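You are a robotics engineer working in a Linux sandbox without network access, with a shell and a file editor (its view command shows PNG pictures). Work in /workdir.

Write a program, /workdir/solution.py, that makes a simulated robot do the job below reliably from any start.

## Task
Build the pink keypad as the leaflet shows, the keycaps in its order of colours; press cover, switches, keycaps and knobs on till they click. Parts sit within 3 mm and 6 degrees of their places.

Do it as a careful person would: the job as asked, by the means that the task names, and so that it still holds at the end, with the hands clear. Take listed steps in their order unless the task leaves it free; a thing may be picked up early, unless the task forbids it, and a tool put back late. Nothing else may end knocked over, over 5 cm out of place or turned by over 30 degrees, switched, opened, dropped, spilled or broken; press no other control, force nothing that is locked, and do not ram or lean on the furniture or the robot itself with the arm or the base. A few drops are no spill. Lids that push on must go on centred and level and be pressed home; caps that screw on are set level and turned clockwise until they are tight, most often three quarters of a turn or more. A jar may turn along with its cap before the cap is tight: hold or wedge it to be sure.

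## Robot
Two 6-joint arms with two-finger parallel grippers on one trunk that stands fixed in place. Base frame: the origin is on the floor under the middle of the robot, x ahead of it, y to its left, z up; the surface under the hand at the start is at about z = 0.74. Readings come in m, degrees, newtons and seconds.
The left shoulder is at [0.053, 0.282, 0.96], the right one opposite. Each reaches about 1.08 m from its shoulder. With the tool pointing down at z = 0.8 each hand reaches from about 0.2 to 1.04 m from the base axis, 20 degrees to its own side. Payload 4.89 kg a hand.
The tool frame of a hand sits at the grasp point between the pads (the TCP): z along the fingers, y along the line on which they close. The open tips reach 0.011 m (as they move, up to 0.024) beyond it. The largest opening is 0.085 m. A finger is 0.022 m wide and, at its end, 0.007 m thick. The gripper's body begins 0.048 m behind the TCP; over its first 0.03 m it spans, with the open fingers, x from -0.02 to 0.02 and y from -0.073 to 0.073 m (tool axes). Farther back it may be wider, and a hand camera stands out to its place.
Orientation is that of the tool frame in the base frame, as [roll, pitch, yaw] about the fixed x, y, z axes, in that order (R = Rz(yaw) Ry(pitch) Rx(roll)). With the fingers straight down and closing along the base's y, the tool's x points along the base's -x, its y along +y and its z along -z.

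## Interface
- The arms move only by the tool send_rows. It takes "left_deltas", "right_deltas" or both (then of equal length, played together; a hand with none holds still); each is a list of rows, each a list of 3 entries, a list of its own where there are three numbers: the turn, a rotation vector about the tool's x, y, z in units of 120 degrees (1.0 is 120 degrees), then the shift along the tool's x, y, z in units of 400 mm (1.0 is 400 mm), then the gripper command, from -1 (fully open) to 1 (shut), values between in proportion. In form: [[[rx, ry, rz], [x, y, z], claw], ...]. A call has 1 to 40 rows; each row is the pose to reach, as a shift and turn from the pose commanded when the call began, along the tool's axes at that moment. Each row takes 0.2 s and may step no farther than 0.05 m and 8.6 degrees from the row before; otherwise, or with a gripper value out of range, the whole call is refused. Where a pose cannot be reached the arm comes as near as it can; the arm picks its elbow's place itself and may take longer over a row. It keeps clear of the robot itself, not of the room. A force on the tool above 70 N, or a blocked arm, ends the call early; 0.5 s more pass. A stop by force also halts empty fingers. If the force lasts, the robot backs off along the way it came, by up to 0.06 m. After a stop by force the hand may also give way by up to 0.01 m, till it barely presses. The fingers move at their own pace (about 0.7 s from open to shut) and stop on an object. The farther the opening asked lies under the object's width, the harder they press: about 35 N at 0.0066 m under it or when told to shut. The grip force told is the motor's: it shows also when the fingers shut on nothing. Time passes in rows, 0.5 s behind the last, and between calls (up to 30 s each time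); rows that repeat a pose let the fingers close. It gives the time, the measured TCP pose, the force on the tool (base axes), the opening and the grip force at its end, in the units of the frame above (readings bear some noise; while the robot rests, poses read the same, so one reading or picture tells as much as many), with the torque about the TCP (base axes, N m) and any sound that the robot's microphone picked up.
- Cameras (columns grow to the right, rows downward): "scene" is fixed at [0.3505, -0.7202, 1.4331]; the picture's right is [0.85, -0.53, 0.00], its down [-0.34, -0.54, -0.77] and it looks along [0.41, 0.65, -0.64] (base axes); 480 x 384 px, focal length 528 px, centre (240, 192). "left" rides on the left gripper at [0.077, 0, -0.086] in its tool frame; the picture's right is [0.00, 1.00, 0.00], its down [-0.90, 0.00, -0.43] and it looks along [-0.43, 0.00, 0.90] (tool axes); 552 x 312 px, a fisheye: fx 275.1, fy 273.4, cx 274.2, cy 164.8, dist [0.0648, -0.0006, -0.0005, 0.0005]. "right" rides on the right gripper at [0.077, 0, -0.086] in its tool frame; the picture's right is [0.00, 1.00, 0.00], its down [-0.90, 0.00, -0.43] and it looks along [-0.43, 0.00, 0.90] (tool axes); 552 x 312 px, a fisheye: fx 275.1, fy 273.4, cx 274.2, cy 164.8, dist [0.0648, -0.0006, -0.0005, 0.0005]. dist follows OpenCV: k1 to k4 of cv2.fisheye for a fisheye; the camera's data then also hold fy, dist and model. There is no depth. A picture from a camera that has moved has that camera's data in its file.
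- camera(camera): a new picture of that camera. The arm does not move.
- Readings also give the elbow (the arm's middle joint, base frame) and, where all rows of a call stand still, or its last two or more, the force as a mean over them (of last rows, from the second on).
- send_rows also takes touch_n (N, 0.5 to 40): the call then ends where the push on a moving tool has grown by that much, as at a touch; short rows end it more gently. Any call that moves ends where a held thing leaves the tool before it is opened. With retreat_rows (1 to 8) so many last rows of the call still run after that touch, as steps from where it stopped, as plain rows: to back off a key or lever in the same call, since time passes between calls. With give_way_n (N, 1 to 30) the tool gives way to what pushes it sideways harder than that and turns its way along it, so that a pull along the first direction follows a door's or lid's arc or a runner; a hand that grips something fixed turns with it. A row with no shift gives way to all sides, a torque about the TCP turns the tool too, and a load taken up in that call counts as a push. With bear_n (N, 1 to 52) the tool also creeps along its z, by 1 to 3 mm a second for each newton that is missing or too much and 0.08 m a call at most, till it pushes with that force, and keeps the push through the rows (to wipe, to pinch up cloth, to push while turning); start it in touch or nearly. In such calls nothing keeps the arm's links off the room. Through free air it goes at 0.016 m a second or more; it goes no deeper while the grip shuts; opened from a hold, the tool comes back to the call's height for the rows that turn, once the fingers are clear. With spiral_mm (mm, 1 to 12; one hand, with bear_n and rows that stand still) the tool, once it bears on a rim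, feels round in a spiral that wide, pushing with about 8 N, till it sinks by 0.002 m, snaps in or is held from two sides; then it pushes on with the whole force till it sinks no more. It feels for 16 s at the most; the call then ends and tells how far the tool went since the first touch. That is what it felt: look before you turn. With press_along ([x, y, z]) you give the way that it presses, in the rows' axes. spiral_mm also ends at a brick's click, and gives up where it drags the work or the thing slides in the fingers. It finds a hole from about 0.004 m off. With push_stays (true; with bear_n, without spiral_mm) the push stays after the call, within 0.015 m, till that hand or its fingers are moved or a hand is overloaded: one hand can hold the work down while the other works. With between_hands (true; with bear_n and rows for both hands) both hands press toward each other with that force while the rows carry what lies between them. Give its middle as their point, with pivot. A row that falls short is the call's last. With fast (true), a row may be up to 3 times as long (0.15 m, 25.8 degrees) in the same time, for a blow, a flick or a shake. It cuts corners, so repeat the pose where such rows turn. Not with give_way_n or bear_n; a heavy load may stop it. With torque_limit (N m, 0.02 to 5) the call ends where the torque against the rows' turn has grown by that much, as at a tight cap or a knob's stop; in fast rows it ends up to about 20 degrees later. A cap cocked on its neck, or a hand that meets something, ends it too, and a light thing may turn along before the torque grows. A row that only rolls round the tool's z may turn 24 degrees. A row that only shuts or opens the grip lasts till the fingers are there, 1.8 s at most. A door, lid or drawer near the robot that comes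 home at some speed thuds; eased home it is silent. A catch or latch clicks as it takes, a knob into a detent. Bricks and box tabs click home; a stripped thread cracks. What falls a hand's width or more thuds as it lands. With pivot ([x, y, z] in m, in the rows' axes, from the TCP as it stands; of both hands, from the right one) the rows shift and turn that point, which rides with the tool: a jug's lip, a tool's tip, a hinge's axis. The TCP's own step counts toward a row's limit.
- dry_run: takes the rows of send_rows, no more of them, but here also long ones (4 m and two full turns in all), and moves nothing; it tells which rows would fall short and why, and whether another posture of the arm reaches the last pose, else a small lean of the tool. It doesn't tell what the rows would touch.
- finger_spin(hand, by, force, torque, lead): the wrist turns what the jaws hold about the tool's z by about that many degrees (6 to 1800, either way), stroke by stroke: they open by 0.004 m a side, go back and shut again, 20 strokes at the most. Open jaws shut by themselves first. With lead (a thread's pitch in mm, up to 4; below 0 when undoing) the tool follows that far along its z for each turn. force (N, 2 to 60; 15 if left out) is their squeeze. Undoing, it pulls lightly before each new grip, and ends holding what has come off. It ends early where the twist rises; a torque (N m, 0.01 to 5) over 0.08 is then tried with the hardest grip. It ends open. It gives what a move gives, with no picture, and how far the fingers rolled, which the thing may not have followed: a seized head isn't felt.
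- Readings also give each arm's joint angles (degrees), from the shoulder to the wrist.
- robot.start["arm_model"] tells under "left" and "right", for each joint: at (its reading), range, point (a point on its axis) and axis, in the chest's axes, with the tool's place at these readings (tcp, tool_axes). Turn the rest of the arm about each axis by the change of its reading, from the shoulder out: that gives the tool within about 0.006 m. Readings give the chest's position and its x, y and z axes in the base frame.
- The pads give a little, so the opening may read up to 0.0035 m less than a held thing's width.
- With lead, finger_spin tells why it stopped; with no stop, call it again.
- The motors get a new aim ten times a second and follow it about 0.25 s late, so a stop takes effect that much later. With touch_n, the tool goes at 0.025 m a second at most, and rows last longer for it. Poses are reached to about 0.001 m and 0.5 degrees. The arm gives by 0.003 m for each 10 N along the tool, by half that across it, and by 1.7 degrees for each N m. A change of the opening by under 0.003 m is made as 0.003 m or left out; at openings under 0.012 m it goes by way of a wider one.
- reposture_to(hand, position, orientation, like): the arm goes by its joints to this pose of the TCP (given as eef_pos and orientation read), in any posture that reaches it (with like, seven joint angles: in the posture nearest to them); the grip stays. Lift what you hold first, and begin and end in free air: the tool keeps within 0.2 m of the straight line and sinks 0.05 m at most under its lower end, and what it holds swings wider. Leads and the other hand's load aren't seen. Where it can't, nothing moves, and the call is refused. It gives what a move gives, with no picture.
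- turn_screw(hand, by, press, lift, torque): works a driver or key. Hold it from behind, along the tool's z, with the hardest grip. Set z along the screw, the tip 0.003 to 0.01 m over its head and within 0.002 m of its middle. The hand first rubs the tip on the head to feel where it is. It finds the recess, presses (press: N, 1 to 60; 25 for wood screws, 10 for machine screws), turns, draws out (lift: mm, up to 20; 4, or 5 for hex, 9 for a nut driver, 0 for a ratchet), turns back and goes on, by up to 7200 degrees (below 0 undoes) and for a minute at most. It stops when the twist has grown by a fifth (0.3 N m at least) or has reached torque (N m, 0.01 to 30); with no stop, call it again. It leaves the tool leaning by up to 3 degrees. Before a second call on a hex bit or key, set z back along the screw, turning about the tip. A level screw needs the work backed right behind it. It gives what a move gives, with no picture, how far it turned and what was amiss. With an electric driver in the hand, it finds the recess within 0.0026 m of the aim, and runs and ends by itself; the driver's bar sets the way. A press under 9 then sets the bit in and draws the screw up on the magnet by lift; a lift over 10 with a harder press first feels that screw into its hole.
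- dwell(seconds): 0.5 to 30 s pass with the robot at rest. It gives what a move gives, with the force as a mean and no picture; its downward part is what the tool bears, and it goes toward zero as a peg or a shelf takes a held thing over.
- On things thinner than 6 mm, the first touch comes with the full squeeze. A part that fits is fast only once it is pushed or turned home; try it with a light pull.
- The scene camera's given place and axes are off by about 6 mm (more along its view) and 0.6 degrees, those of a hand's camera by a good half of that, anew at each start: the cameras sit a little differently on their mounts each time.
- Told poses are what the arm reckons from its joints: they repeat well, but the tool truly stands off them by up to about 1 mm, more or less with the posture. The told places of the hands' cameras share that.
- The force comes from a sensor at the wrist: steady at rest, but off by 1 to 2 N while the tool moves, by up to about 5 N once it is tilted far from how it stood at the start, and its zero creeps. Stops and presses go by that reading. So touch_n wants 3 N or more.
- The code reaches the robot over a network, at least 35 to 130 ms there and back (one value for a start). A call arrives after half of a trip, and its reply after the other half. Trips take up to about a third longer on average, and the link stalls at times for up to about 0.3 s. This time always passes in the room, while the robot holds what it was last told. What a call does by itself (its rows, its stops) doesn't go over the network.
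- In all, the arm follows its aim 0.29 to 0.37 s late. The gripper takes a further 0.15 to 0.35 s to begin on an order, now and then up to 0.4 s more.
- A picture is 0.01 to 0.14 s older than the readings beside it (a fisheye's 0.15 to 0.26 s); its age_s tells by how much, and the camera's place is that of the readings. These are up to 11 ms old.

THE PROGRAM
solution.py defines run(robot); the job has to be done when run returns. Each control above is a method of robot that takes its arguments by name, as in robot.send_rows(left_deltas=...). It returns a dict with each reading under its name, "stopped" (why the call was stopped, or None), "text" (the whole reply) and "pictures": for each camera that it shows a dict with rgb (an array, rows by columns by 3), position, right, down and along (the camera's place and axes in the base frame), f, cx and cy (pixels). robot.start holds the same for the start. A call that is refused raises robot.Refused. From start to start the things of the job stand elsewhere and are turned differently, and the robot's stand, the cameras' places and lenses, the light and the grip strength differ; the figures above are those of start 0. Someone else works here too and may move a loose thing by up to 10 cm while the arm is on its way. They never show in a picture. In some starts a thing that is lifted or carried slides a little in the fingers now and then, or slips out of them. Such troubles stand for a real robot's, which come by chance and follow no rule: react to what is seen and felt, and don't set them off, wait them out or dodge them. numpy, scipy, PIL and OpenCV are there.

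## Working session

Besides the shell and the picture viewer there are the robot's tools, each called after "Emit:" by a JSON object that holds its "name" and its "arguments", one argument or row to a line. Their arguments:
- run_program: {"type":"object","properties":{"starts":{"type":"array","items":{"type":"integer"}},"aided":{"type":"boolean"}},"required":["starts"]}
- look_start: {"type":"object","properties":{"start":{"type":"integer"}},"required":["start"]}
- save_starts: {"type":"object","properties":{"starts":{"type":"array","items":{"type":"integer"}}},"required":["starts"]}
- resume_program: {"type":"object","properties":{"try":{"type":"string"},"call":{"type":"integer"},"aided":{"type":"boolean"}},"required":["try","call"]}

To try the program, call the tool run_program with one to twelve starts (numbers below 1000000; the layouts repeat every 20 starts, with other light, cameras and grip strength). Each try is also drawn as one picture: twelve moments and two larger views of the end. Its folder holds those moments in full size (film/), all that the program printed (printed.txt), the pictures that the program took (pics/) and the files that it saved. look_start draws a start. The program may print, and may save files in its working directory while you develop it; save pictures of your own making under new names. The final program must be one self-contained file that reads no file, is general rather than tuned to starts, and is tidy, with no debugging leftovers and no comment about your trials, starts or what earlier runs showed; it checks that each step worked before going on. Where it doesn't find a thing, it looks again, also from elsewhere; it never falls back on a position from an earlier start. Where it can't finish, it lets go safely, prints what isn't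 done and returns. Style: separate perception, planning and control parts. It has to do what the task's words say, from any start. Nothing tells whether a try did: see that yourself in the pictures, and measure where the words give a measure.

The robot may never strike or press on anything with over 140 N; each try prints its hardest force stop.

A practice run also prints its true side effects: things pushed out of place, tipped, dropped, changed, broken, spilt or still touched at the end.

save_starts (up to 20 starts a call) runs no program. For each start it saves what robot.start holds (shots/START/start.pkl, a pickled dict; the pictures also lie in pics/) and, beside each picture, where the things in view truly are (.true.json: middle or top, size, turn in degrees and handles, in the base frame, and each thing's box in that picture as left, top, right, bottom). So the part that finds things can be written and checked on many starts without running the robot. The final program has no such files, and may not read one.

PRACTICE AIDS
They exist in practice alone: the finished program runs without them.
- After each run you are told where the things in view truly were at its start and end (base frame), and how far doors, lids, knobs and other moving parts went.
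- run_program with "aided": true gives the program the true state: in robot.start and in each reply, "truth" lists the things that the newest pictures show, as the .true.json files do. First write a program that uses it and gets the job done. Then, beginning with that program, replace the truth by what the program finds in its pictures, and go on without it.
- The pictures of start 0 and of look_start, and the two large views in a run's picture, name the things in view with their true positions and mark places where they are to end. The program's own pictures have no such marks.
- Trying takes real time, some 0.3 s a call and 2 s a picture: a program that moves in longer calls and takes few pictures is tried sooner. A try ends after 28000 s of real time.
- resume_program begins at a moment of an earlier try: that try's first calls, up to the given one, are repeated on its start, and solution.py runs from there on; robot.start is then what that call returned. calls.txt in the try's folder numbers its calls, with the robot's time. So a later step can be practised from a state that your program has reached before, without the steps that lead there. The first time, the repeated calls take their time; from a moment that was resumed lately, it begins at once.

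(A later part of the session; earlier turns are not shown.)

```bash
cd /workdir; cat src/70_arm.py; sed -n 1,290p src/80_job.py
```

```text
# ---------------------------------------------------------------------------------------------
# Control
# ---------------------------------------------------------------------------------------------

GIVE = 0.5                      # mm by which the arm yields for each newton


class Mishap(Exception):
    """Something went wrong that another try may mend."""


class Stuck(Exception):
    """The job can't go on."""


class Arm:
    """One arm with its gripper and camera. aim follows the pose that the robot was last told, load holds
    the corners of what the fingers grip, and parted is the tool's pose when that last left them."""

    def __init__(self, robot, side):
        self.robot, self.side, self.reply = robot, side, robot.start
        self.aim, self.claw, self.mount = self.tool, -1.0, Mount()
        self.load, self.parted, self.clicked = None, None, False

    @property
    def tool(self):
        rotation = Rotation.from_euler('xyz', self.reply[self.side + '_orientation'], degrees=True)
        return pose(1000 * np.array(self.reply[self.side + '_eef_pos']), rotation.as_matrix())

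    @property
    def opening(self):
        return 1000 * self.reply[self.side + '_grip_width']

    def height_over(self, goal):
        return self.tool[2, 3] - goal[2, 3]

    def listen(self, reply):
        self.clicked |= any(text.startswith('heard') and 'snap' in text for text in reply['text'].splitlines())
        return reply

    def look(self):
        picture = self.listen(self.robot.camera(camera=self.side))['pictures'][self.side]
        return View(picture, self.tool, self.opening, self.mount, self.load)

    def send(self, poses, **options):
        steps = [inv(self.aim) @ tool for tool in poses]
        rows = [[(rotation_vector(step) / 120).tolist(), (place(step) / 400).tolist(), self.claw] for step in steps]
        try:
            self.reply = self.listen(self.robot.send_rows(**{self.side + '_deltas': rows}, **options))
        except self.robot.Refused as refusal:
            raise Mishap(f'a move was refused: {refusal}') from refusal
        self.aim = self.tool if self.reply['stopped'] else poses[-1]
        if self.load is not None and self.opening < 6:
            self.load, self.parted = None, self.tool
            raise Mishap('it slipped out of the fingers')

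    def follow(self, poses, rest=3):
        """Move through free air, and rest for so many rows at the end."""
        poses = list(poses) + [poses[-1]] * rest
        while poses:
            steps = [inv(self.aim) @ tool for tool in poses[:40]]
            within = [norm(place(step)) < 395 and norm(rotation_vector(step)) < 118 for step in steps]
            count = (within + [False]).index(False)
            self.send(poses[:count])
            poses = poses[count:]
            if self.reply['stopped']:
                raise Mishap('the arm was stopped: ' + self.reply['stopped'])
        error = inv(self.aim) @ self.tool
        if norm(place(error)) > 12:
            self.aim = self.tool
            raise Mishap('the arm fell short')
        if rest:
            share = 1.0 if norm(place(error)) > 1.5 else 0.5
            self.aim = self.aim @ twist(share * np.r_[place(error), rotation_vector(error)])

    def move(self, goal, rest=3):
        self.follow(line(self.aim, goal), rest)

    def settle(self, goal):
        """Come down to the goal, again if the arm stops beside it; very short moves are not followed well."""
        for _ in range(4):
            self.follow(line(self.aim, shift(z=6) @ goal) + [shift(z=6) @ goal, goal], 2)
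            if apart(self.tool, goal) < 0.3 and abs(wrap(heading(self.tool) - heading(goal))) < 0.15:
                return

    def touch(self, goal, force=4.0, stride=1.5):
        """Move straight towards the goal till the push has grown by force. True if it did."""
        start, way = self.aim, place(goal) - place(self.aim)
        self.send(line(start, goal, max(stride, norm(way) / 39)), touch_n=force)
        if self.reply['stopped']:
            self.aim = shift(*way * ((place(self.tool) - place(start)) @ way) / (way @ way)) @ start
        return bool(self.reply['stopped'])

    def feel(self):
        """Circle on a rim till the load sinks in, then ease off."""
        self.send([self.aim] * 3, bear_n=8, spiral_mm=2.5)
        self.aim = shift(*-GIVE * np.array(self.reply[self.side + '_ft_force'])) @ self.tool
        self.send([self.tool] * 2)

    def push(self, force):
        """From a light touch, push down with this force and ease off again."""
        start = self.aim
        if not self.touch(shift(z=-4 - GIVE * force) @ start, force):
            self.move(shift(z=self.height_over(start)) @ start, rest=0)

    def set_opening(self, opening):
        self.claw = float(np.clip(1 - 2 * opening / 85, -1, 1))

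    def shut(self):
        self.set_opening(0)
        self.send([self.aim] * 3)

    def release(self, opening):
        if self.load is not None:
            self.load, self.parted = None, self.tool
        self.set_opening(opening)
        self.send([self.aim] * 2)


# ---------------------------------------------------------------------------------------------
# The job: looking
# ---------------------------------------------------------------------------------------------

TABLE_HEIGHT = 740.0
TRIES = 8
LEEWAY = 1.3                    # how much higher than planned a part that is in may seem to be
SURE_OF_FALLEN = 0.3            # the least quality at which a fallen part counts as found


class Scout:
    """Takes the camera round and keeps what is known about the table."""

    def __init__(self, robot):
        self.arm = Arm(robot, 'right')
        self.table, self.terrain, self.keypad = TABLE_HEIGHT, None, None
        self.views, self.first_views, self.surveys = [], [], 0
        self.places, self.emptied = {}, []
        self.done = []

    def travel(self, goal, rest=3):
        self.arm.follow(route(self.arm.aim, goal, self.terrain, self.arm.load), rest)

    def rise(self, rest=0):
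        self.arm.move(lifted(self.arm.aim, self.table, self.arm.load), rest)

    def look_from(self, tool):
        self.travel(tool)
        return self.arm.look()

    def look_over(self, keypad):
        return [self.look_from(tool) for tool in overhead(keypad, self.terrain, self.arm.load)]

    def survey(self):
        """Picture the whole table, each time from somewhat other places."""
        aside = (0, 35, -35)[self.surveys % 3]
        if self.arm.load is None:
            self.arm.set_opening(85)
        views = []
        for x, y, lean in SURVEY:
            tool = hand_at(x - abs(aside), y + aside, self.table + 245, lean=lean)
            (self.travel if self.terrain else self.arm.move)(tool)
            views.append(self.arm.look())
        self.views, self.places, self.surveys = views, {}, self.surveys + 1
        self.terrain = Terrain(views, self.table)

    def calibrate(self):
        for _ in range(3):
            for _, where in candidates(self.views, COVER, self.table)[:1]:
                views = [self.look_from(tool) for tool in stations(place(where) + (0, 0, 10), CALIBRATION, self.terrain)]
                if calibrate(views, COVER, where) is not None:
                    self.first_views, self.terrain = self.views, Terrain(self.views, self.table)
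                    return
            self.survey()
        raise Stuck('the camera could not be checked against the cover')

    def find_keypad(self):
        """Find the case, with whatever is built into it, and tell its ends apart by the black tab."""
        part = keypad_after(self.done)
        for _ in range(3):
            fits = [fit_lying(self.views, part, where, 8) for _, where in candidates(self.views, part, self.table)[:3]]
            if fits:
                guess = max(fits, key=lambda fit: fit.quality).pose
                views = self.look_over(guess)
                fit = fit_edges(views, part.edges, guess, (4, 4, 2, 0, 0, 2), (9, 9, 3, 0.1, 0.1, 9))
                contrast = mark_contrast([views[0], views[-1]], fit.pose, TAB)
                if fit.quality > 0.4 and abs(contrast) > 0.2:
                    self.keypad = flat(*place(fit.pose), yaw_of(fit.pose) + 180 * (contrast > 0))
                    self.table = self.terrain.table = fit.pose[2, 3]
                    return
            self.survey()
        raise Stuck('the case was not found')

    def read_leaflet(self):
        views = []
        self.arm.set_opening(85)
        for aside in (-90, -30, -150, 30, -60, -120, 0, 90):
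            y = self.keypad[1, 3] + aside
            tool = hand_at(self.terrain.foot(y, 100) - 70, y, self.table + 115, lean=38)
            views.append(self.look_from(tool))
            order = read_order(views)
            if order:
                return order
        raise Stuck('the leaflet could not be read')

    def measure_keypad(self, views, edges=None):
        """Bring the keypad's pose up to date. False if it isn't about where it was."""
        edges = keypad_after(self.done).edges if edges is None else edges
        fit = fit_edges(views, edges, self.keypad, (4, 4, 0, 0, 0, 2), (9, 9, 0.3, 0.05, 0.05, 9))
        if fit.quality < 0.4 or len(fit.points) < 20:
            return False
        self.keypad = flat(*place(fit.pose), yaw_of(fit.pose))
        return True

    def places_of(self, part, weakest=0.72):
        """The list of places where the part is thought to lie upright, likeliest first."""
        if part not in self.places:
            self.places[part] = [where for score, where in candidates(self.views, part, self.table)
                                 if (score > 0.25 if part.long else score > weakest and not on_keypad(self.keypad, where))]
        return self.places[part]

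    def examine(self, part, spots, loose=False):
        """Look from all round for a fallen part at these spots. Returns its fit and the views."""
        self.arm.set_opening(85)
        poses = stations(spots.mean(0) + (0, 0, 7), ALL_ROUND, self.terrain)[:4]
        if len(poses) < 2:
            return Fit(np.eye(4)), []
        views = [self.look_from(tool) for tool in sorted(poses, key=heading)]
        built_in = [apply(self.keypad @ step.seat, step.part.middle) for step in self.done[3:]]
        return fit_fallen(views, part, spots, loose, built_in), views

    def examine_table(self, part, where):
        steps = np.arange(-part.size[0] - 9, part.size[0] + 10, 3)
        return self.examine(part, box_corners(where[0, 3] + steps, where[1, 3] + steps, (self.table, self.table + 11)))

    def examine_keypad(self, part):
        results = []
        for middle in (-70, 0, 70):
            spots = box_corners(np.arange(middle - 36, middle + 37, 3), np.arange(-24, 25, 3), (0,))
            spots[:, 2] = relief(self.done, spots)
            results.append(self.examine(part, apply(self.keypad, spots), loose=True))
        return results

    def search(self, part, dropped):
        """Seek a small part that isn't where it was: on the table and, if it was dropped, on the keypad."""
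        self.survey()
        places = strays(self.views, self.first_views, self.emptied, part, self.terrain)
        places = [where for where in places if not on_keypad(self.keypad, where)]
        results = [self.examine_table(part, where) for where in places[:3]]
        results += self.examine_keypad(part) if dropped else []
        return max(results, key=lambda result: result[0].quality, default=(Fit(np.eye(4)), []))


# ---------------------------------------------------------------------------------------------
# The job: handling loose parts
# ---------------------------------------------------------------------------------------------

class Handler(Scout):
    """Picks parts up and lays them down. handled is the step whose part was touched and not yet left
    in order, held that part's pose in the tool's frame, and cover the loose cover's last known pose."""

    def __init__(self, robot):
        super().__init__(robot)
        self.handled, self.held, self.cover = None, None, None
        self.failed = []

    def likely_places(self, step):
        """Yields where the step's part may lie, and searches anew when these places run out."""
        for again in range(3):
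            if again:
                self.recover(step, dropped=again > 1)
            places = self.places_of(step.part, 0.5 if again else 0.72)
            while places:
                yield places.pop(0)

    def fetch(self, step):
        for _ in range(3):
            for where in self.likely_places(step):
                found = self.approach(step, where)
                if found:
                    break
            else:
                raise Stuck(f'no {step.part.name} was found')
            where, tool, lean = found
            self.grasp(step, where, tool, 2.0 if lean else 1.0)
            if not lean:
                return
            self.put_aside()
        raise Mishap('it could not be gripped upright')

    def approach(self, step, where):
        """Measure the part from above and bring the open fingers over it.
        Returns its pose, the grip and the grip's lean; None if it isn't there."""
        part, arm = step.part, self.arm
        where = first_estimate(self.views, part, where)
        if part is COVER and self.cover is not None:
            where = where @ turn(z=180 * (abs(wrap(yaw_of(where) - yaw_of(self.cover))) > 90))
        tool, lean = best_grip(step, where, self.views, self.terrain, arm.aim)
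        arm.set_opening(step.width + 11)
        for _ in range(5):
            if max(strain(tool, self.terrain), strain(lookout(tool, self.terrain), self.terrain)) > 6:
                return None
            view = self.look_from(lookout(tool, self.terrain))
            where = close_estimate(view, part, where, self.table)
            if where is None:
                return None
            planned, (tool, lean) = tool, best_grip(step, where, [view], self.terrain, tool)
            if apart(planned, tool) > 6 or norm(rotation_vector(inv(planned) @ tool)) > 20:
                continue
            self.travel(lifted(tool, self.table), rest=0)
            arm.move(shift(z=24) @ tool)
            check = refit([arm.look()], part, where)
            if check.quality > 0.3 and apart(check.pose, where) < 2:
                return where, tool, lean
        return None

    def close_on(self, step, where, tool, width, leeway, short=2):
        """From just above, go down to the grip, or at most so far short of it, and shut the fingers."""
        arm = self.arm
        self.handled, arm.parted = step, None
        self.emptied.append((step.part, where))
        if arm.touch(tool, 5, stride=4) and norm(place(arm.tool) - place(tool)) > short:
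            raise Mishap('the fingers met something')
        arm.shut()
        if abs(arm.opening - width) > leeway:
            arm.release(width + 11)
            raise Mishap('the fingers did not close on it')
        for places in self.places.values():
            places[:] = [other for other in places if apart(other, where) > 12]

    def hold(self, held):
        self.held, self.arm.load = held, apply(held, self.handled.part.corners)

    def grasp(self, step, where, tool, leeway):
        self.close_on(step, where, tool, step.width, leeway)
        self.hold(in_fingers(step, inv(self.arm.tool) @ where))
        self.rise()

    def check_hold(self, view):
        """The pads don't centre the cover along its length, so it is measured in the fingers."""
        if self.handled.part is COVER:
            fit = fit_held(view, COVER, self.held)
            if fit.quality > 0.5:
                self.hold(fit.pose)

    def set_down(self):
        """Lay the held part on a free spot, as nearly upright as can be. Returns its pose there."""
        arm, part = self.arm, self.handled.part
        spot, seen = place(arm.aim), None
        for _ in range(4):
            spot = free_spot(part, self.terrain, spot)
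            tool = laying(part, self.held, spot, self.terrain, arm.aim)
            if seen is not None and norm(spot - seen) < 20:
                break
            self.terrain.note(self.look_from(lookout(tool, self.terrain, arm.load)))
            seen = spot
        self.travel(shift(z=15) @ tool, rest=0)
        arm.touch(shift(z=-6) @ tool)
        arm.release(arm.opening + 11)
        self.rise()
        return flat(*spot, yaw_of(tool @ self.held))

    def put_aside(self):
        """Lay down a part that is held upright, to be taken anew from there."""
        where = self.set_down()
        self.places_of(self.handled.part).insert(0, where)
        self.handled = None

    def recover(self, step, dropped, where=None):
        """Find a part again and, if it is a small one, stand it upright on the table. where is a hint."""
        part = step.part
        if part.long:
            self.survey()
            return
        for _ in range(6):
            fit, views = (None, []) if where is None else self.examine_table(part, where)
            if not views or fit.quality < SURE_OF_FALLEN:
                fit, views = self.search(part, dropped)
            if fit.quality < SURE_OF_FALLEN:
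                return
            if tilt_of(fit.pose) < 20 and not perched(part, fit.pose, self.table):
                self.places_of(part).insert(0, flat(*place(fit.pose), yaw_of(fit.pose)))
                return
            self.pick_fallen(step, fit.pose, views)
            where = self.set_down()
        raise Mishap('it would not stand upright')

    def pick_fallen(self, step, where, views):
        """Take a part that lies anyhow, by the best grip that is unlike those that have just failed."""
        grips = rescue_grips(step.part, where, views, self.terrain, self.keypad, self.done)
        tool, width = next((grip for grip in grips if not any(alike(grip[0], other) for other in self.failed)), grips[0])
        if strain(tool, self.terrain) > 6:
            raise Stuck(f'the {step.part.name} has fallen out of reach')
        self.arm.set_opening(width + 13)
        self.travel(shift(z=24) @ tool)
        self.failed.append(tool)
        self.close_on(step, where, tool, width, leeway=7, short=6)
        self.failed.clear()
        held = inv(self.arm.tool) @ where
        self.hold(shift(y=-apply(held, step.part.middle)[1]) @ held)
        self.rise()

    def tidy_up(self):
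        """After a mishap, rise clear of everything and leave the part that was handled ready to be taken anew."""
        self.rise()
        if self.handled:
            step, dropped = self.handled, self.arm.load is None
            where = None if dropped else self.set_down()
```

```bash
cd /workdir; sed -n 290,470p src/80_job.py; ls dev; cat dev/harness.py dev/spies.py dev/inject.py dev/x3.py dev/x4.py dev/rep.py
```

```text
            where = None if dropped else self.set_down()
            if step.part is COVER and self.arm.parted is not None:
                self.cover = self.arm.parted @ self.held
            self.recover(step, dropped, where)
            self.handled = None


# ---------------------------------------------------------------------------------------------
# The job: building
# ---------------------------------------------------------------------------------------------

class Builder(Handler):
    def __init__(self, robot):
        super().__init__(robot)
        self.other_arm, self.steps = Arm(robot, 'left'), []

    def build(self):
        self.other_arm.move(hand_at(400, 500, 1050), rest=0)
        self.survey()
        self.calibrate()
        self.find_keypad()
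        self.steps = steps_for(self.read_leaflet())
        for step in self.steps:
            self.carry_out(step)

    def carry_out(self, step):
        for attempt in range(TRIES):
            try:
                if attempt:
                    self.tidy_up()
                if step.part is COVER and self.cover is None:
                    self.tell_ends(step, next(later for later in self.steps if later.part is KEYCAPS['yellow']))
                self.fetch(step)
                self.install(step)
                self.done.append(step)
                self.handled = None
                return
            except Mishap as mishap:
                print(f'{(self.handled or step).part.name}: {mishap}')
        raise Stuck(f'the {step.part.name} would not go in')

    def tell_ends(self, cover, keycap):
        """Find out which way round the cover lies. Its ends look alike, but a keycap catches only
        over its own hole; so one is tried there from both ends, gently and far short of its click."""
        trial = replace(keycap, seat=inv(cover.seat) @ keycap.seat)
        self.fetch(keycap)
        for where in self.likely_places(cover):
            where = first_estimate(self.views, COVER, where)
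            fitting = [way for way in (where, where @ turn(z=180)) if self.catches(trial, way)]
            if len(fitting) == 1:
                self.cover = fitting[0]
                self.places_of(COVER).insert(0, self.cover)
                self.put_aside()
                return
        raise Mishap("it did not tell the cover's ends apart")

    def catches(self, trial, cover):
        arm = self.arm
        seat = best_seating(trial, cover, self.held, self.terrain)
        above = lifted(cover @ seat @ inv(self.held), self.table, arm.load)
        fit = refit([self.look_from(lookout(above, self.terrain, arm.load))], COVER, cover)
        if fit.quality < 0.5:
            return False
        goal = flat(*place(fit.pose)[:2], self.table, yaw_of(fit.pose)) @ seat @ inv(self.held)
        self.travel(shift(z=20) @ goal, rest=0)
        arm.settle(shift(z=4) @ goal)
        caught = arm.touch(shift(z=-3) @ goal, 3, stride=0.5) and arm.height_over(goal) < CLICK_TRAVEL + LEEWAY
        self.rise()
        return caught

    def line_up(self, step):
        """Measure the keypad and bring the held part just over its seat, which is returned."""
        arm = self.arm
        for _ in range(3):
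            seat = best_seating(step, self.keypad, self.held, self.terrain)
            above = lifted(self.keypad @ seat @ inv(self.held), self.table, arm.load)
            poses = ([ahead(above, 0, left) for left in (62, -62)] if step.part is COVER
                     else [lookout(above, self.terrain, arm.load)])
            views = [self.look_from(tool) for tool in poses]
            if self.measure_keypad(views):
                self.check_hold(views[-1])
                hover = shift(z=step.entry + 7)
                self.travel(lifted(self.keypad @ seat @ inv(self.held), self.table, arm.load), rest=0)
                arm.move(hover @ self.keypad @ seat @ inv(self.held))
                view = arm.look()
                self.check_hold(view)
                if self.measure_keypad(views + [view]):
                    arm.settle(hover @ self.keypad @ seat @ inv(self.held))
                    return seat
            self.survey()
            self.find_keypad()
        raise Mishap('the keypad would not stay in place')

    def install(self, step):
        arm = self.arm
        seat = self.line_up(step)
        goal = self.keypad @ seat @ inv(self.held)
        highest = CLICK_TRAVEL + LEEWAY if step.force else 2.1
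        arm.clicked = False
        arm.touch(shift(z=-4) @ goal)
        if not arm.clicked and arm.height_over(goal) > highest and step.part is not BOARD:
            arm.feel()
        if not arm.clicked and arm.height_over(goal) > highest:
            raise Mishap('it did not go in')
        where = arm.tool @ self.held
        if step.force:
            arm.push(step.force)
        arm.release(step.width + 7)
        self.rise()
        if not step.force:
            self.check_laid(step, seat)
        elif not arm.clicked and not self.press(step, where):
            self.take_back(step, where)
            raise Mishap('it did not click')

    def press(self, step, where):
        """Press on the part's top with shut fingers. True if it clicks."""
        arm = self.arm
        top = apply(where, (0, 0, step.part.size[2] + fingertip(0)))
        tool = hand_at(*top, heading(arm.aim))
        arm.shut()
        self.travel(shift(z=5) @ tool, rest=0)
        if arm.touch(shift(z=-6) @ tool):
            arm.push(1.5 * step.force)
        self.rise()
        return arm.clicked

    def check_laid(self, step, seat):
        views = self.look_over(self.keypad)
        self.measure_keypad(views, CASE_SHELL)
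        fit, error = fit_laid(views, step.part, self.keypad @ seat)
        if fit.quality < 0.4:
            raise Mishap('it is not in the case')
        if error > 3:
            self.take_back(step, fit.pose)
            raise Mishap('it was not lying in its seat')

    def take_back(self, step, where):
        tool = where @ inv(self.held)
        self.arm.set_opening(step.width + 7)
        self.travel(shift(z=24) @ tool)
        self.grasp(step, where, tool, 1.0)

    def inspect(self):
        """Look the finished keypad over; returns the steps whose parts don't show in their places."""
        self.arm.set_opening(85)
        views = self.look_over(self.keypad)
        self.measure_keypad(views)
        return [step for step in self.steps
                if step.part.period == 0 and not shows(views, step.part, self.keypad @ step.seat)]

    def finish(self):
        """Lay down whatever is still in the fingers, and lift the hand clear."""
        for _ in range(TRIES):
            with suppress(Mishap):
                self.rise()
                if self.arm.load is not None:
                    self.set_down()
                self.arm.move(shift(z=max(0, self.table + 220 - self.arm.aim[2, 3])) @ self.arm.aim)
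                return


def run(robot):
    builder = Builder(robot)
    try:
        builder.build()
        for step in builder.inspect():
            print(f'The {step.part.name} does not show in its place.')
    except (Stuck, Mishap) as trouble:
        left = [step.part.name for step in builder.steps[len(builder.done):]] or ['everything']
        print(f'Stopped because {trouble}. Not done: {", ".join(left)}.')
    builder.finish()
base.py
base2.py
c1.py
cal.pkl
cal0.pkl
cal2.pkl
col.py
data.py
drops.py
e1.py
e2.py
e3.py
e4.py
e5.py
e6.py
e7.py
e8.py
e9.py
ed.py
g1.py
g2.py
g3.py
g4.py
g5.py
g6.py
geo.py
harness.py
inject.py
k1.py
k2.py
lib.py
rep.py
restore.py
resume.py
resume_t.py
slides.py
spies.py
t.py
t1.py
t2.py
t3.py
t4.py
t5.py
t6.py
t7.py
t8.py
x1.py
x2.py
x3.py
x4.py
y1.py
y2.py
y3.py
y4.py
z1.py
z2.py
z3.py
z4.py
z5.py
z6.py
z7.py
z8.py


# ======== practice harness ========
import pickle, sys, time, traceback
np.set_printoptions(suppress=True, linewidth=200, precision=2)
LOG = dict(views=[], events=[]); B = [None]; T0 = time.time(); LAST_TRUTH = [[]]
def _t(): return B[0].arm.reply['time'] if B[0] else 0
OUT = open('trace.txt', 'w'); _print = print
def say(*a): _print(f'[{_t():.0f} c{NCALL[0]} v{len(LOG["views"])-1}]', *a, file=OUT, flush=True)
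def print(*a): say('!!', *a); _print(*a)
NCALL = [0]
def _look(self):
    r = self.listen(self.robot.camera(camera=self.side)); NCALL[0] += 1
    picture = r['pictures'][self.side]; LAST_TRUTH[0] = r.get('truth') or []
    f = sys._getframe(1); names = []
    while f and f.f_code.co_name != 'run': names.append(f.f_code.co_name); f = f.f_back
    b = B[0]
    LOG['views'].append(dict(pic={**picture, 'rgb': cv2.imencode('.png', picture['rgb'])[1]}, tool=self.tool, opening=self.opening, load=self.load,
        tag='/'.join(n for n in names if n in ('survey','calibrate','find_keypad','read_leaflet','approach','grasp','line_up','install','look_from','inspect','check_laid','catches','set_down','examine','examine_keypad','pick_fallen')),
        done=len(b.done), keypad=b.keypad, held=b.held, truth=r.get('truth'), time=_t()))
    return View(picture, self.tool, self.opening, self.mount, self.load)
Arm.look = _look
_send = Arm.send
def _send2(self, poses, **o):
    NCALL[0] += 1
    try: _send(self, poses, **o)
    finally:
        extra = [l[:110] for l in self.reply['text'].split('\n') if not l.startswith(('left', 'right', 'chest', 'time')) and 'by as much as was asked' not in l and 'stops so far' not in l]
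        err = place(inv(poses[-1]) @ self.tool)
        LOG['events'].append((_t(), sys._getframe(1).f_code.co_name, sys._getframe(2).f_code.co_name, err, self.tool, self.opening, self.reply[self.side + '_ft_force'], o))
        if norm(err) > 8 and not o: say('TEXT', place(self.tool), heading(self.tool), tilt_of(self.tool), self.reply['text'][:300].replace('\n', ' '), self.reply[self.side + '_joint angles'])
        if o or extra or norm(err) > 3: say('   send', o, 'z %.1f' % self.tool[2, 3], 'err', err, 'F', self.reply[self.side + '_ft_force'], 'w %.1f' % self.opening, 'stop' if self.reply['stopped'] else '', *extra)
Arm.send = _send2
def rel(a, b):
    d = inv(a) @ b; return np.r_[place(d), rotation_vector(d)]
def spy(name, show, owner=None):
    f = getattr(owner, name) if owner else globals()[name]
    def g(*a, **k):
        r = f(*a, **k)
        try: text = show(r, *a, **k)
        except Exception as e: text = 'spy error %r' % e
        if text is not None: say(name, text)
        return r
    setattr(owner, name, g) if owner else globals().__setitem__(name, g)
def true_near(p, name=''):
    T = [t for t in LAST_TRUTH[0] if name.split()[-1] in t['name']]
    if not T: return ''
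    t = min(T, key=lambda t: norm(np.array(t['centre'][:2]) * 1e3 - p[:2, 3]))
    return f"true d{np.array(t['centre'][:2]) * 1e3 - p[:2, 3]} foot {t['foot_top_z'][0]} tilt {t['tilt']}"
_init = Builder.__init__
def _init2(self, robot): _init(self, robot); B[0] = self
Builder.__init__ = _init2
#SPIES
_run = run
def run(robot):
    try: _run(robot)
    except Exception: print(traceback.format_exc())
    finally:
        LOG['camera'] = B[0].arm.mount.camera; LOG['table'] = B[0].table
        pickle.dump(LOG, open('log.pkl', 'wb')); print('END done', len(B[0].done), 'real %.0f' % (time.time() - T0))
spy('calibrate', lambda r, v, p, g: f'{len(v)} views cam {rel(CAMERA_DRAWN, v[0].mount.camera)} ' + ('FAIL' if r is None else f'z {r[2,3]:.2f} tilt {tilt_of(r):.2f}'))
spy('read_order', lambda r, v: r)
spy('find_keypad', lambda r, b: f'{place(b.keypad)} {yaw_of(b.keypad):.2f} {true_near(b.keypad @ shift(y=-2.5), "case")}', Builder)
spy('close_estimate', lambda r, v, p, g, t: p.name + (' NONE at %s' % place(g) if r is None else f' {place(r)} yaw {yaw_of(r):.1f} tilt {tilt_of(r):.1f} moved {apart(r, g):.1f} {true_near(r, p.name)}'))
spy('refit', lambda r, v, p, g: f'q {r.quality:.2f} d {rel(v[0].tool, r.pose)[:3] - rel(v[0].tool, g)[:3]} r {rel(g, r.pose)[3:]}' if len(v) == 1 else None)
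spy('best_grip', lambda r, *a: f'yaw {heading(r[0]):.0f} lean {r[1]} strain {strain(r[0], a[3]):.0f}' if len(a[2]) == 1 else None)
spy('in_fingers', lambda r, s, seen: f'{place(seen)} w {B[0].arm.opening:.1f}')
spy('fit_held', lambda r, v, p, h: f'q {r.quality:.2f} n {len(r.points)} d {rel(h, r.pose)}')
_mk = Builder.measure_keypad
def _mk2(self, views, *a):
    old = self.keypad; r = _mk(self, views, *a)
    f = fit_edges(views[-1:], keypad_after(self.done).edges, self.keypad, (1, 1, 0, 0, 0, .5), (9, 9, .01, .05, .05, 9))
    say('measure_keypad', r, rel(old, self.keypad)[[0, 1, 2, 5]], f'last view q {f.quality:.2f} n {len(f.points)}', rel(self.keypad, f.pose)[[0, 1, 5]]); return r
Builder.measure_keypad = _mk2
spy('settle', lambda r, a, g: f'{rel(g, a.tool)}', Arm)
spy('touch', lambda r, a, g, *k, **kw: None if B[0].held is None or a.load is None else f'foot {(a.tool @ B[0].held)[2,3] - B[0].keypad[2,3] - B[0].steps[len(B[0].done)].seat[2,3]:.2f} over seat', Arm)
spy('install', lambda r, b, s: f'=== {s.part.name} {s.seat[0,3]:.0f} done', Builder)
spy('catches', lambda r, b, s, c: f'{r} yaw {yaw_of(c):.0f}', Builder)
spy('fit_laid', lambda r, v, p, s: f'q {r[0].quality:.2f} err {r[1]:.1f} {rel(s, r[0].pose)}')
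spy('press', lambda r, *a: r, Builder)
spy('survey', lambda r, b: '', Builder)
def true_all(p, name):
    T = [t for t in LAST_TRUTH[0] if name.split()[-1] in t['name'] and (name.split()[0] in t['name'])]
    if not T: return 'true?'
    t = min(T, key=lambda t: norm(np.array(t['centre']) * 1e3 - p))
    return f"true e{norm(np.array(t['centre']) * 1e3 - p):.0f} t{t['tilt']}"
def _ff(r, v, p, spots, loose=False, others=(), upright=True):
    if not upright: return None
    LOG.setdefault('fallen', []).append(dict(last=len(LOG['views']), n=len(v), part=p.name, spots=spots, loose=loose, others=others, pose=r.pose, q=r.quality))
    return f'{"K" if loose else "T"} q{r.quality:.2f} t{tilt_of(r.pose):.0f} {true_all(apply(r.pose, p.middle), p.name)} at {apply(r.pose, p.middle)}'
spy('fit_fallen', _ff)
spy('strays', lambda r, *a: f'{len(r)} {[place(w)[:2].round() for w in r]}')
spy('rescue_grips', lambda r, p, w, *a: f'w {r[0][1]:.1f} heading {heading(r[0][0]):.0f} lean {180 - tilt_of(r[0][0]):.0f} righting {righting(inv(r[0][0]) @ w)} mid {apply(inv(r[0][0]) @ w, p.middle)}')
spy('fit_resting', lambda r, v, p, g: f'{p.name} q {r.quality:.2f} z {r.pose[2,3]:.0f} tilt {tilt_of(r.pose):.0f}')
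RNG = [None]; PLAN = {}
_travel = Builder.travel
def _travel2(self, goal, rest=3):
    arm = self.arm
    if RNG[0] is None:
        RNG[0] = np.random.default_rng(int(arm.robot.start['pictures']['right']['f'] * 1000) + SEED)
    rng = RNG[0]; caller = sys._getframe(2).f_code.co_name if sys._getframe(1).f_code.co_name == 'look_from' else sys._getframe(1).f_code.co_name
    if caller == '<listcomp>': caller = sys._getframe(3).f_code.co_name
    if arm.load is not None and caller in ('line_up', 'catches') and not PLAN.get((len(self.done), self.handled.part.name)):
        kind = self.handled.part.name.split()[-1]
        if rng.random() < CHANCE[kind]:
            PLAN[len(self.done), self.handled.part.name] = True
            poses = route(arm.aim, goal, self.terrain, arm.load)
            k = len(poses) if rng.random() < .4 else rng.integers(1, len(poses) + 1)
            if k > 2: arm.follow(poses[:k - 2], 0)
            load, arm.load = arm.load, None
            arm.set_opening(arm.opening + 25); arm.follow((poses[max(0, k - 2):] + [poses[-1]] * 5)[:5], 0)
            arm.parted = arm.tool; say('!! INJECT', kind)
            raise Mishap('injected')
    _travel(self, goal, rest)
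Builder.travel = _travel2
SEED = 1; CHANCE = dict(battery=.25, board=.2, cover=.15, switch=.2, keycap=.2, knob=.4)
RNG = [None]; PLAN = {}
_travel = Builder.travel
def _travel2(self, goal, rest=3):
    arm = self.arm
    if RNG[0] is None:
        RNG[0] = np.random.default_rng(int(arm.robot.start['pictures']['right']['f'] * 1000) + SEED)
    rng = RNG[0]; caller = sys._getframe(2).f_code.co_name if sys._getframe(1).f_code.co_name == 'look_from' else sys._getframe(1).f_code.co_name
    if caller == '<listcomp>': caller = sys._getframe(3).f_code.co_name
    if arm.load is not None and caller in ('line_up', 'catches') and not PLAN.get((len(self.done), self.handled.part.name)):
        kind = self.handled.part.name.split()[-1]
        if rng.random() < CHANCE[kind]:
            PLAN[len(self.done), self.handled.part.name] = True
            poses = route(arm.aim, goal, self.terrain, arm.load)
            k = len(poses) if rng.random() < .4 else rng.integers(1, len(poses) + 1)
            if k > 2: arm.follow(poses[:k - 2], 0)
            load, arm.load = arm.load, None
            arm.set_opening(arm.opening + 25); arm.follow((poses[max(0, k - 2):] + [poses[-1]] * 5)[:5], 0)
            arm.parted = arm.tool; say('!! INJECT', kind)
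            raise Mishap('injected')
    _travel(self, goal, rest)
Builder.travel = _travel2
def _exp(self):
    arm = self.arm; rng = np.random.default_rng(int(arm.robot.start['pictures']['right']['f'] * 1000))
    self.other_arm.move(hand_at(400, 500, 1050), rest=0); self.survey(); self.calibrate(); self.find_keypad()
    self.steps = S = steps_for(COLOURS)
    def drop(step, target):
        try:
            self.fetch(step)
            p = apply(target, (rng.uniform(-90, 90), rng.uniform(-60, 60), 0))
            tool = lifted(hand_at(*p, rng.uniform(-100, 100), 0 if step.part.long else rng.uniform(-30, 30)), self.table, arm.load)
            if strain(tool, self.terrain, arm.load): tool = lifted(hand_at(550, -100, 740), self.table, arm.load)
            self.travel(tool)
            arm.load = None; arm.set_opening(arm.opening + 25); arm.send([arm.aim, shift(*rng.uniform(-12, 12, 2)) @ arm.aim] + [shift(*rng.uniform(-20, 20, 2)) @ arm.aim] * 4)
            arm.parted = arm.tool; say('!! INJECT', step.part.name.split()[-1])
        except (Mishap, Stuck) as m: print(m)
        for _ in range(5):
            try: self.tidy_up(); return
            except Mishap as m: print(m)
    mode = int(arm.robot.start['pictures']['right']['f'] * 1000) % 2
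    for i in ((15, 0, 1, 2, 15, 0, 1, 2, 15, 1, 2, 15), (15, 2, 0, 1, 15, 2, 1, 0, 15, 2, 1, 3))[mode]: drop(S[i], self.keypad if rng.random() < .6 else flat(560, -130, 740, 90))
    for s in S[:2]: self.carry_out(s)
Builder.build = _exp
Builder.inspect = lambda s: []
# rep.py RUNPREFIX [v]: one compact report for each try
import sys,glob,re
verbose=len(sys.argv)>2
for d in sorted(glob.glob(f'/workdir/runs/{sys.argv[1]}*')):
    out=[]
    for l in open(d+'/trace.txt'):
        m=re.match(r'\[(\d+) c(\d+) v(-?\d+)\] +(.*)',l)
        if not m: out.append(l.strip()[:150]+'\n'); continue
        t,c,v,x=m.groups()
        if 'injected' in x: continue
        if 'INJECT' in x: out.append(f'\n  INJ({x.split()[-1]} c{c})')
        elif x.startswith('!!'): out.append(f'<c{c} v{v}{x[2:90].replace("the fingers ","")}>')
        elif x.startswith('touch foot'):
            if verbose: out.append(x.split()[2][:-1])
        elif x.startswith('install'): out.append(''.join(w[:2] for w in x.split()[2:-2])+'|')
        elif 'spiral_mm' in x: out.append('SP')
        elif 'left the tool' in x: out.append(f'\n  DROP(c{c})')
        elif x.startswith('catches'): out.append(x.split()[1][0])
        elif x.startswith('press'): out.append('PRESS'+x.split()[1][0])
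        elif x.startswith('fit_laid'): out.append('laid(%s %s)'%tuple(x.split()[2:5:2]))
        elif 'NONE' in x: out.append(f'none(v{v})')
        elif x.startswith('measure_keypad False'): out.append(f'LOST(v{v})')
        elif x.startswith('calibrate') and 'FAIL' in x: out.append('CALFAIL')
        elif x.startswith('survey') and int(v)>10: out.append('S')
        elif x.startswith('fit_fallen'):
            w=x[11:].split(' at ')[0].replace('true ','/')
            if float(w.split()[1][1:])>.3: out.append('['+w.replace(' q0','').replace(' /','/')+f' v{v}]')
        elif x.startswith('strays'): out.append('n'+x.split()[1])
        elif x.startswith('fit_resting') and (float(x.split()[3])<.8 or float(x.split()[7])>3): out.append('rest(%s)'%' '.join(x.split()[1:8:2]))
    print(d.split('/')[-1],' '.join(out))
```

```bash
cd /workdir; ls runs | tail -12; grep -n "TEXT" runs/027*/trace.txt | cut -c1-520 | head -30
```

```text
025_start29
025_start30
025_start31
025_start34
026_start21
026_start22
026_start27
026_start32
027_start23
027_start24
027_start33
027_start35
runs/027_start24/trace.txt:186:[2013 c1045 v430] TEXT [810.9  13.9 820.7] -60.1 147.2994562786295 time: 2012.6 left_eef_pos: [0.3997, 0.4992, 1.0493] left_orientation: [-180.0, 0.0, 180.0] left_ft_force: [0.0, -1.6, 2.8] left_torque: [0.16, 0.01, -0.03] left_grip_width: 0.0853 left_grip_force: 0.0 left_joint angles: [-35.7, -22.9, 0.0, 121.7, 98.8, 90.0, -35.7] left_elbow: [-0.0699, 0.3181, 1.35 [12.7, 65.7, 0.0, 37.7, 92.5, 59.0, 69.7]
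runs/027_start24/trace.txt:259:[2757 c1437 v591] TEXT [830.3  55.8 913.1] 105.6 179.46148446206135 time: 2757.4 left_eef_pos: [0.3992, 0.4989, 1.0495] left_orientation: [-180.0, 0.0, 180.0] left_ft_force: [-1.5, -1.8, 1.8] left_torque: [0.21, -0.19, -0.03] left_grip_width: 0.0853 left_grip_force: 0.1 left_joint angles: [-35.7, -23.0, 0.0, 121.8, 98.8, 90.0, -35.7] left_elbow: [-0.071, 0.318, 1.35 [23.2, 74.9, 0.0, 2.7, 78.2, 89.9, -82.5]
runs/027_start24/trace.txt:261:[2759 c1439 v591] TEXT [828.9  54.1 924. ] 105.60000000000001 179.36754562391712 time: 2759.3 left_eef_pos: [0.3993, 0.4989, 1.0494] left_orientation: [-180.0, 0.0, 180.0] left_ft_force: [-1.3, -1.7, 2.0] left_torque: [0.21, -0.18, -0.04] left_grip_width: 0.0853 left_grip_force: 0.0 left_joint angles: [-35.7, -23.0, 0.0, 121.8, 98.8, 90.0, -35.7] left_elbow: [-0.071, 0.318, 1.35 [23.1, 74.9, 0.0, 1.2, 76.7, 89.8, -82.5]
runs/027_start24/trace.txt:263:[2761 c1441 v591] TEXT [827.4  54.  935.3] 105.60000000000001 178.97044697179692 time: 2761.2 left_eef_pos: [0.3994, 0.4988, 1.0495] left_orientation: [-180.0, 0.0, 180.0] left_ft_force: [-1.6, -1.4, 1.7] left_torque: [0.17, -0.22, -0.02] left_grip_width: 0.0853 left_grip_force: 0.2 left_joint angles: [-35.7, -23.0, 0.0, 121.7, 98.8, 90.0, -35.7] left_elbow: [-0.071, 0.318, 1.35 [23.1, 73.6, 0.0, 2.4, 76.9, 89.6, -82.5]
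runs/027_start24/trace.txt:265:[2763 c1443 v591] TEXT [826.4  52.9 944.7] 105.6 178.7470212419435 time: 2763.0 left_eef_pos: [0.3993, 0.4989, 1.0494] left_orientation: [-180.0, 0.0, 180.0] left_ft_force: [-1.8, -1.8, 2.2] left_torque: [0.21, -0.25, -0.03] left_grip_width: 0.0853 left_grip_force: 0.1 left_joint angles: [-35.7, -23.0, 0.0, 121.8, 98.8, 90.0, -35.7] left_elbow: [-0.0713, 0.3172, 1. [23.0, 73.5, 0.0, 1.2, 75.8, 89.5, -82.6]
runs/027_start33/trace.txt:58:[598 c309 v125] TEXT [552.1 -14.  818.2] 46.90000000000001 179.7763932930691 time: 598.0 left_eef_pos: [0.4002, 0.4998, 1.0496] left_orientation: [180.0, 0.0, -179.9] left_ft_force: [-1.3, -0.6, 0.0] left_torque: [0.08, -0.19, 0.0] left_grip_width: 0.0851 left_grip_force: 0.2 left_joint angles: [-35.8, -22.8, 0.0, 121.6, 98.8, 90.0, -35.7] left_elbow: [-0.07, 0.3179, 1.352]  [27.3, 32.6, 0.0, 98.5, 130.9, 89.8, -19.5]
runs/027_start33/trace.txt:235:[2370 c1222 v484] TEXT [362.7 161.6 816.3] 122.90000000000002 133.19868884080475 time: 2369.8 left_eef_pos: [0.4002, 0.4995, 1.0497] left_orientation: [180.0, 0.0, -179.9] left_ft_force: [-2.0, 0.3, 0.3] left_torque: [-0.04, -0.27, 0.0] left_grip_width: 0.0851 left_grip_force: 0.0 left_joint angles: [-35.7, -22.8, 0.0, 121.6, 98.8, 90.0, -35.7] left_elbow: [-0.07, 0.3179, 1.3519 [64.0, 49.9, 0.0, 71.3, 92.1, 128.5, -48.5]
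runs/027_start33/trace.txt:237:[2371 c1224 v485] TEXT [363.6 158.7 820.4] 123.20000000000002 132.5 time: 2371.0 left_eef_pos: [0.4003, 0.4995, 1.0497] left_orientation: [180.0, 0.0, -179.9] left_ft_force: [-1.8, 0.3, 0.6] left_torque: [-0.05, -0.23, -0.01] left_grip_width: 0.0851 left_grip_force: 0.0 left_joint angles: [-35.7, -22.8, 0.0, 121.6, 98.8, 90.0, -35.7] left_elbow: [-0.07, 0.3179, 1.35 [64.0, 49.4, 0.0, 72.0, 92.2, 129.2, -48.6]
runs/027_start33/trace.txt:240:[2373 c1226 v485] TEXT [363.6 158.6 820.2] 123.19999999999999 132.4999200350913 time: 2372.8 left_eef_pos: [0.4002, 0.4996, 1.0497] left_orientation: [180.0, 0.0, -179.9] left_ft_force: [-1.6, 0.1, 0.6] left_torque: [-0.01, -0.21, -0.01] left_grip_width: 0.0851 left_grip_force: 0.1 left_joint angles: [-35.7, -22.8, 0.0, 121.6, 98.8, 90.0, -35.7] left_elbow: [-0.07, 0.3179, 1.35 [64.0, 49.4, 0.0, 72.0, 92.2, 129.2, -48.6]
runs/027_start33/trace.txt:242:[2374 c1228 v486] TEXT [363.6 158.6 820.2] 123.19999999999999 132.4999200350913 time: 2373.8 left_eef_pos: [0.4002, 0.4996, 1.0497] left_orientation: [180.0, 0.0, -179.9] left_ft_force: [-1.8, 0.5, 0.4] left_torque: [-0.07, -0.24, -0.01] left_grip_width: 0.0851 left_grip_force: 0.1 left_joint angles: [-35.7, -22.8, 0.0, 121.6, 98.8, 90.0, -35.7] left_elbow: [-0.07, 0.3179, 1.35 [64.0, 49.4, 0.0, 72.0, 92.2, 129.2, -48.6]
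runs/027_start33/trace.txt:245:[2376 c1230 v486] TEXT [363.6 158.6 820.2] 123.19999999999999 132.4999200350913 time: 2375.7 left_eef_pos: [0.4002, 0.4996, 1.0497] left_orientation: [180.0, 0.0, -179.9] left_ft_force: [-1.9, 0.5, 0.5] left_torque: [-0.07, -0.25, -0.01] left_grip_width: 0.0851 left_grip_force: 0.0 left_joint angles: [-35.7, -22.8, 0.0, 121.6, 98.8, 90.0, -35.7] left_elbow: [-0.07, 0.3179, 1.35 [64.0, 49.4, 0.0, 72.0, 92.2, 129.2, -48.6]
runs/027_start33/trace.txt:247:[2377 c1232 v487] TEXT [363.6 158.6 820.2] 123.19999999999999 132.4999200350913 time: 2376.8 left_eef_pos: [0.4002, 0.4996, 1.0497] left_orientation: [180.0, 0.0, -179.9] left_ft_force: [-1.7, 0.1, 0.6] left_torque: [-0.02, -0.22, -0.01] left_grip_width: 0.0851 left_grip_force: 0.1 left_joint angles: [-35.7, -22.8, 0.0, 121.6, 98.8, 90.0, -35.7] left_elbow: [-0.07, 0.3179, 1.35 [64.0, 49.4, 0.0, 72.0, 92.2, 129.2, -48.6]
runs/027_start33/trace.txt:250:[2379 c1234 v487] TEXT [363.6 158.6 820.2] 123.19999999999999 132.4999200350913 time: 2378.6 left_eef_pos: [0.4002, 0.4996, 1.0497] left_orientation: [180.0, 0.0, -179.9] left_ft_force: [-1.9, 0.4, 0.5] left_torque: [-0.05, -0.25, -0.01] left_grip_width: 0.0851 left_grip_force: 0.1 left_joint angles: [-35.7, -22.8, 0.0, 121.6, 98.8, 90.0, -35.7] left_elbow: [-0.07, 0.3179, 1.35 [64.0, 49.4, 0.0, 72.0, 92.2, 129.2, -48.6]
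runs/027_start33/trace.txt:252:[2380 c1236 v488] TEXT [363.6 158.6 820.2] 123.19999999999999 132.4999200350913 time: 2379.6 left_eef_pos: [0.4002, 0.4996, 1.0497] left_orientation: [180.0, 0.0, -179.9] left_ft_force: [-2.1, 0.3, 0.7] left_torque: [-0.04, -0.27, -0.01] left_grip_width: 0.0851 left_grip_force: 0.0 left_joint angles: [-35.7, -22.8, 0.0, 121.6, 98.8, 90.0, -35.7] left_elbow: [-0.07, 0.3179, 1.35 [64.0, 49.4, 0.0, 72.0, 92.2, 129.2, -48.6]
runs/027_start33/trace.txt:290:[2654 c1387 v546] TEXT [ 466.8 -351.6  816.9] -63.59999999999999 130.89969763067342 time: 2653.9 left_eef_pos: [0.4001, 0.4995, 1.0497] left_orientation: [180.0, 0.0, -179.9] left_ft_force: [-1.5, 1.3, 0.9] left_torque: [-0.19, -0.2, -0.02] left_grip_width: 0.0851 left_grip_force: 0.2 left_joint angles: [-35.7, -22.8, 0.0, 121.6, 98.8, 90.0, -35.7] left_elbow: [-0.0697, 0.3181, 1.3 [-26.6, 22.8, 0.0, 119.1, 99.2, 63.1, 26.2]
runs/027_start35/trace.txt:109:[1258 c643 v269] TEXT [429.8 204.9 827. ] 133.6 121.99994546989213 time: 1258.1 left_eef_pos: [0.3999, 0.4994, 1.0501] left_orientation: [180.0, 0.0, -180.0] left_ft_force: [-0.8, 0.1, -0.1] left_torque: [0.0, -0.13, -0.04] left_grip_width: 0.085 left_grip_force: 0.1 left_joint angles: [-35.7, -22.9, 0.0, 121.6, 98.8, 90.0, -35.7] left_elbow: [-0.0701, 0.3179, 1.35 [64.0, 58.0, 0.0, 59.6, 88.4, 142.7, -55.0]
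runs/027_start35/trace.txt:112:[1260 c645 v269] TEXT [429.8 205.  826.8] 133.6 121.99994546989213 time: 1260.0 left_eef_pos: [0.4, 0.4994, 1.0501] left_orientation: [180.0, 0.0, -180.0] left_ft_force: [-0.9, 0.4, -0.1] left_torque: [-0.05, -0.14, -0.04] left_grip_width: 0.085 left_grip_force: 0.1 left_joint angles: [-35.7, -22.9, 0.0, 121.6, 98.8, 90.0, -35.7] left_elbow: [-0.0701, 0.3179, 1.352 [64.0, 58.0, 0.0, 59.5, 88.4, 142.7, -54.9]
runs/027_start35/trace.txt:115:[1262 c647 v269] TEXT [429.8 205.  826.8] 133.6 121.99994546989213 time: 1262.0 left_eef_pos: [0.4, 0.4994, 1.0501] left_orientation: [180.0, 0.0, -180.0] left_ft_force: [-0.7, 0.2, -0.1] left_torque: [-0.03, -0.12, -0.05] left_grip_width: 0.085 left_grip_force: 0.1 left_joint angles: [-35.7, -22.9, 0.0, 121.6, 98.8, 90.0, -35.7] left_elbow: [-0.0701, 0.3179, 1.352 [64.0, 58.0, 0.0, 59.5, 88.4, 142.7, -54.9]
runs/027_start35/trace.txt:263:[2595 c1338 v519] TEXT [ 546.  -102.   776.7] 84.70000000000002 178.38755167467514 time: 2595.2 left_eef_pos: [0.399, 0.4998, 1.0504] left_orientation: [180.0, 0.1, -180.0] left_ft_force: [-0.5, 1.1, 1.3] left_mean force: [-0.82, 1.24, 1.36] left_torque: [-0.16, -0.09, -0.03] left_grip_width: 0.085 left_grip_force: 0.1 left_joint angles: [-35.7, -22.9, 0.0, 121.6, 98.8, 90.0, -35. [20.0, 31.0, 0.0, 111.0, 143.5, 90.5, -64.6]
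runs/027_start35/trace.txt:265:[2598 c1339 v519] TEXT [ 546.2 -102.1  777.6] 84.7 178.09737120431595 time: 2597.9 left_eef_pos: [0.3998, 0.4995, 1.0499] left_orientation: [180.0, 0.0, -180.0] left_ft_force: [-0.7, 0.9, 1.4] left_mean force: [-0.7, 1.33, 1.34] left_torque: [-0.13, -0.13, -0.04] left_grip_width: 0.085 left_grip_force: 0.1 left_joint angles: [-35.7, -22.9, 0.0, 121.6, 98.8, 90.0, -35. [20.1, 30.7, 0.0, 111.3, 143.8, 90.7, -64.6]
```

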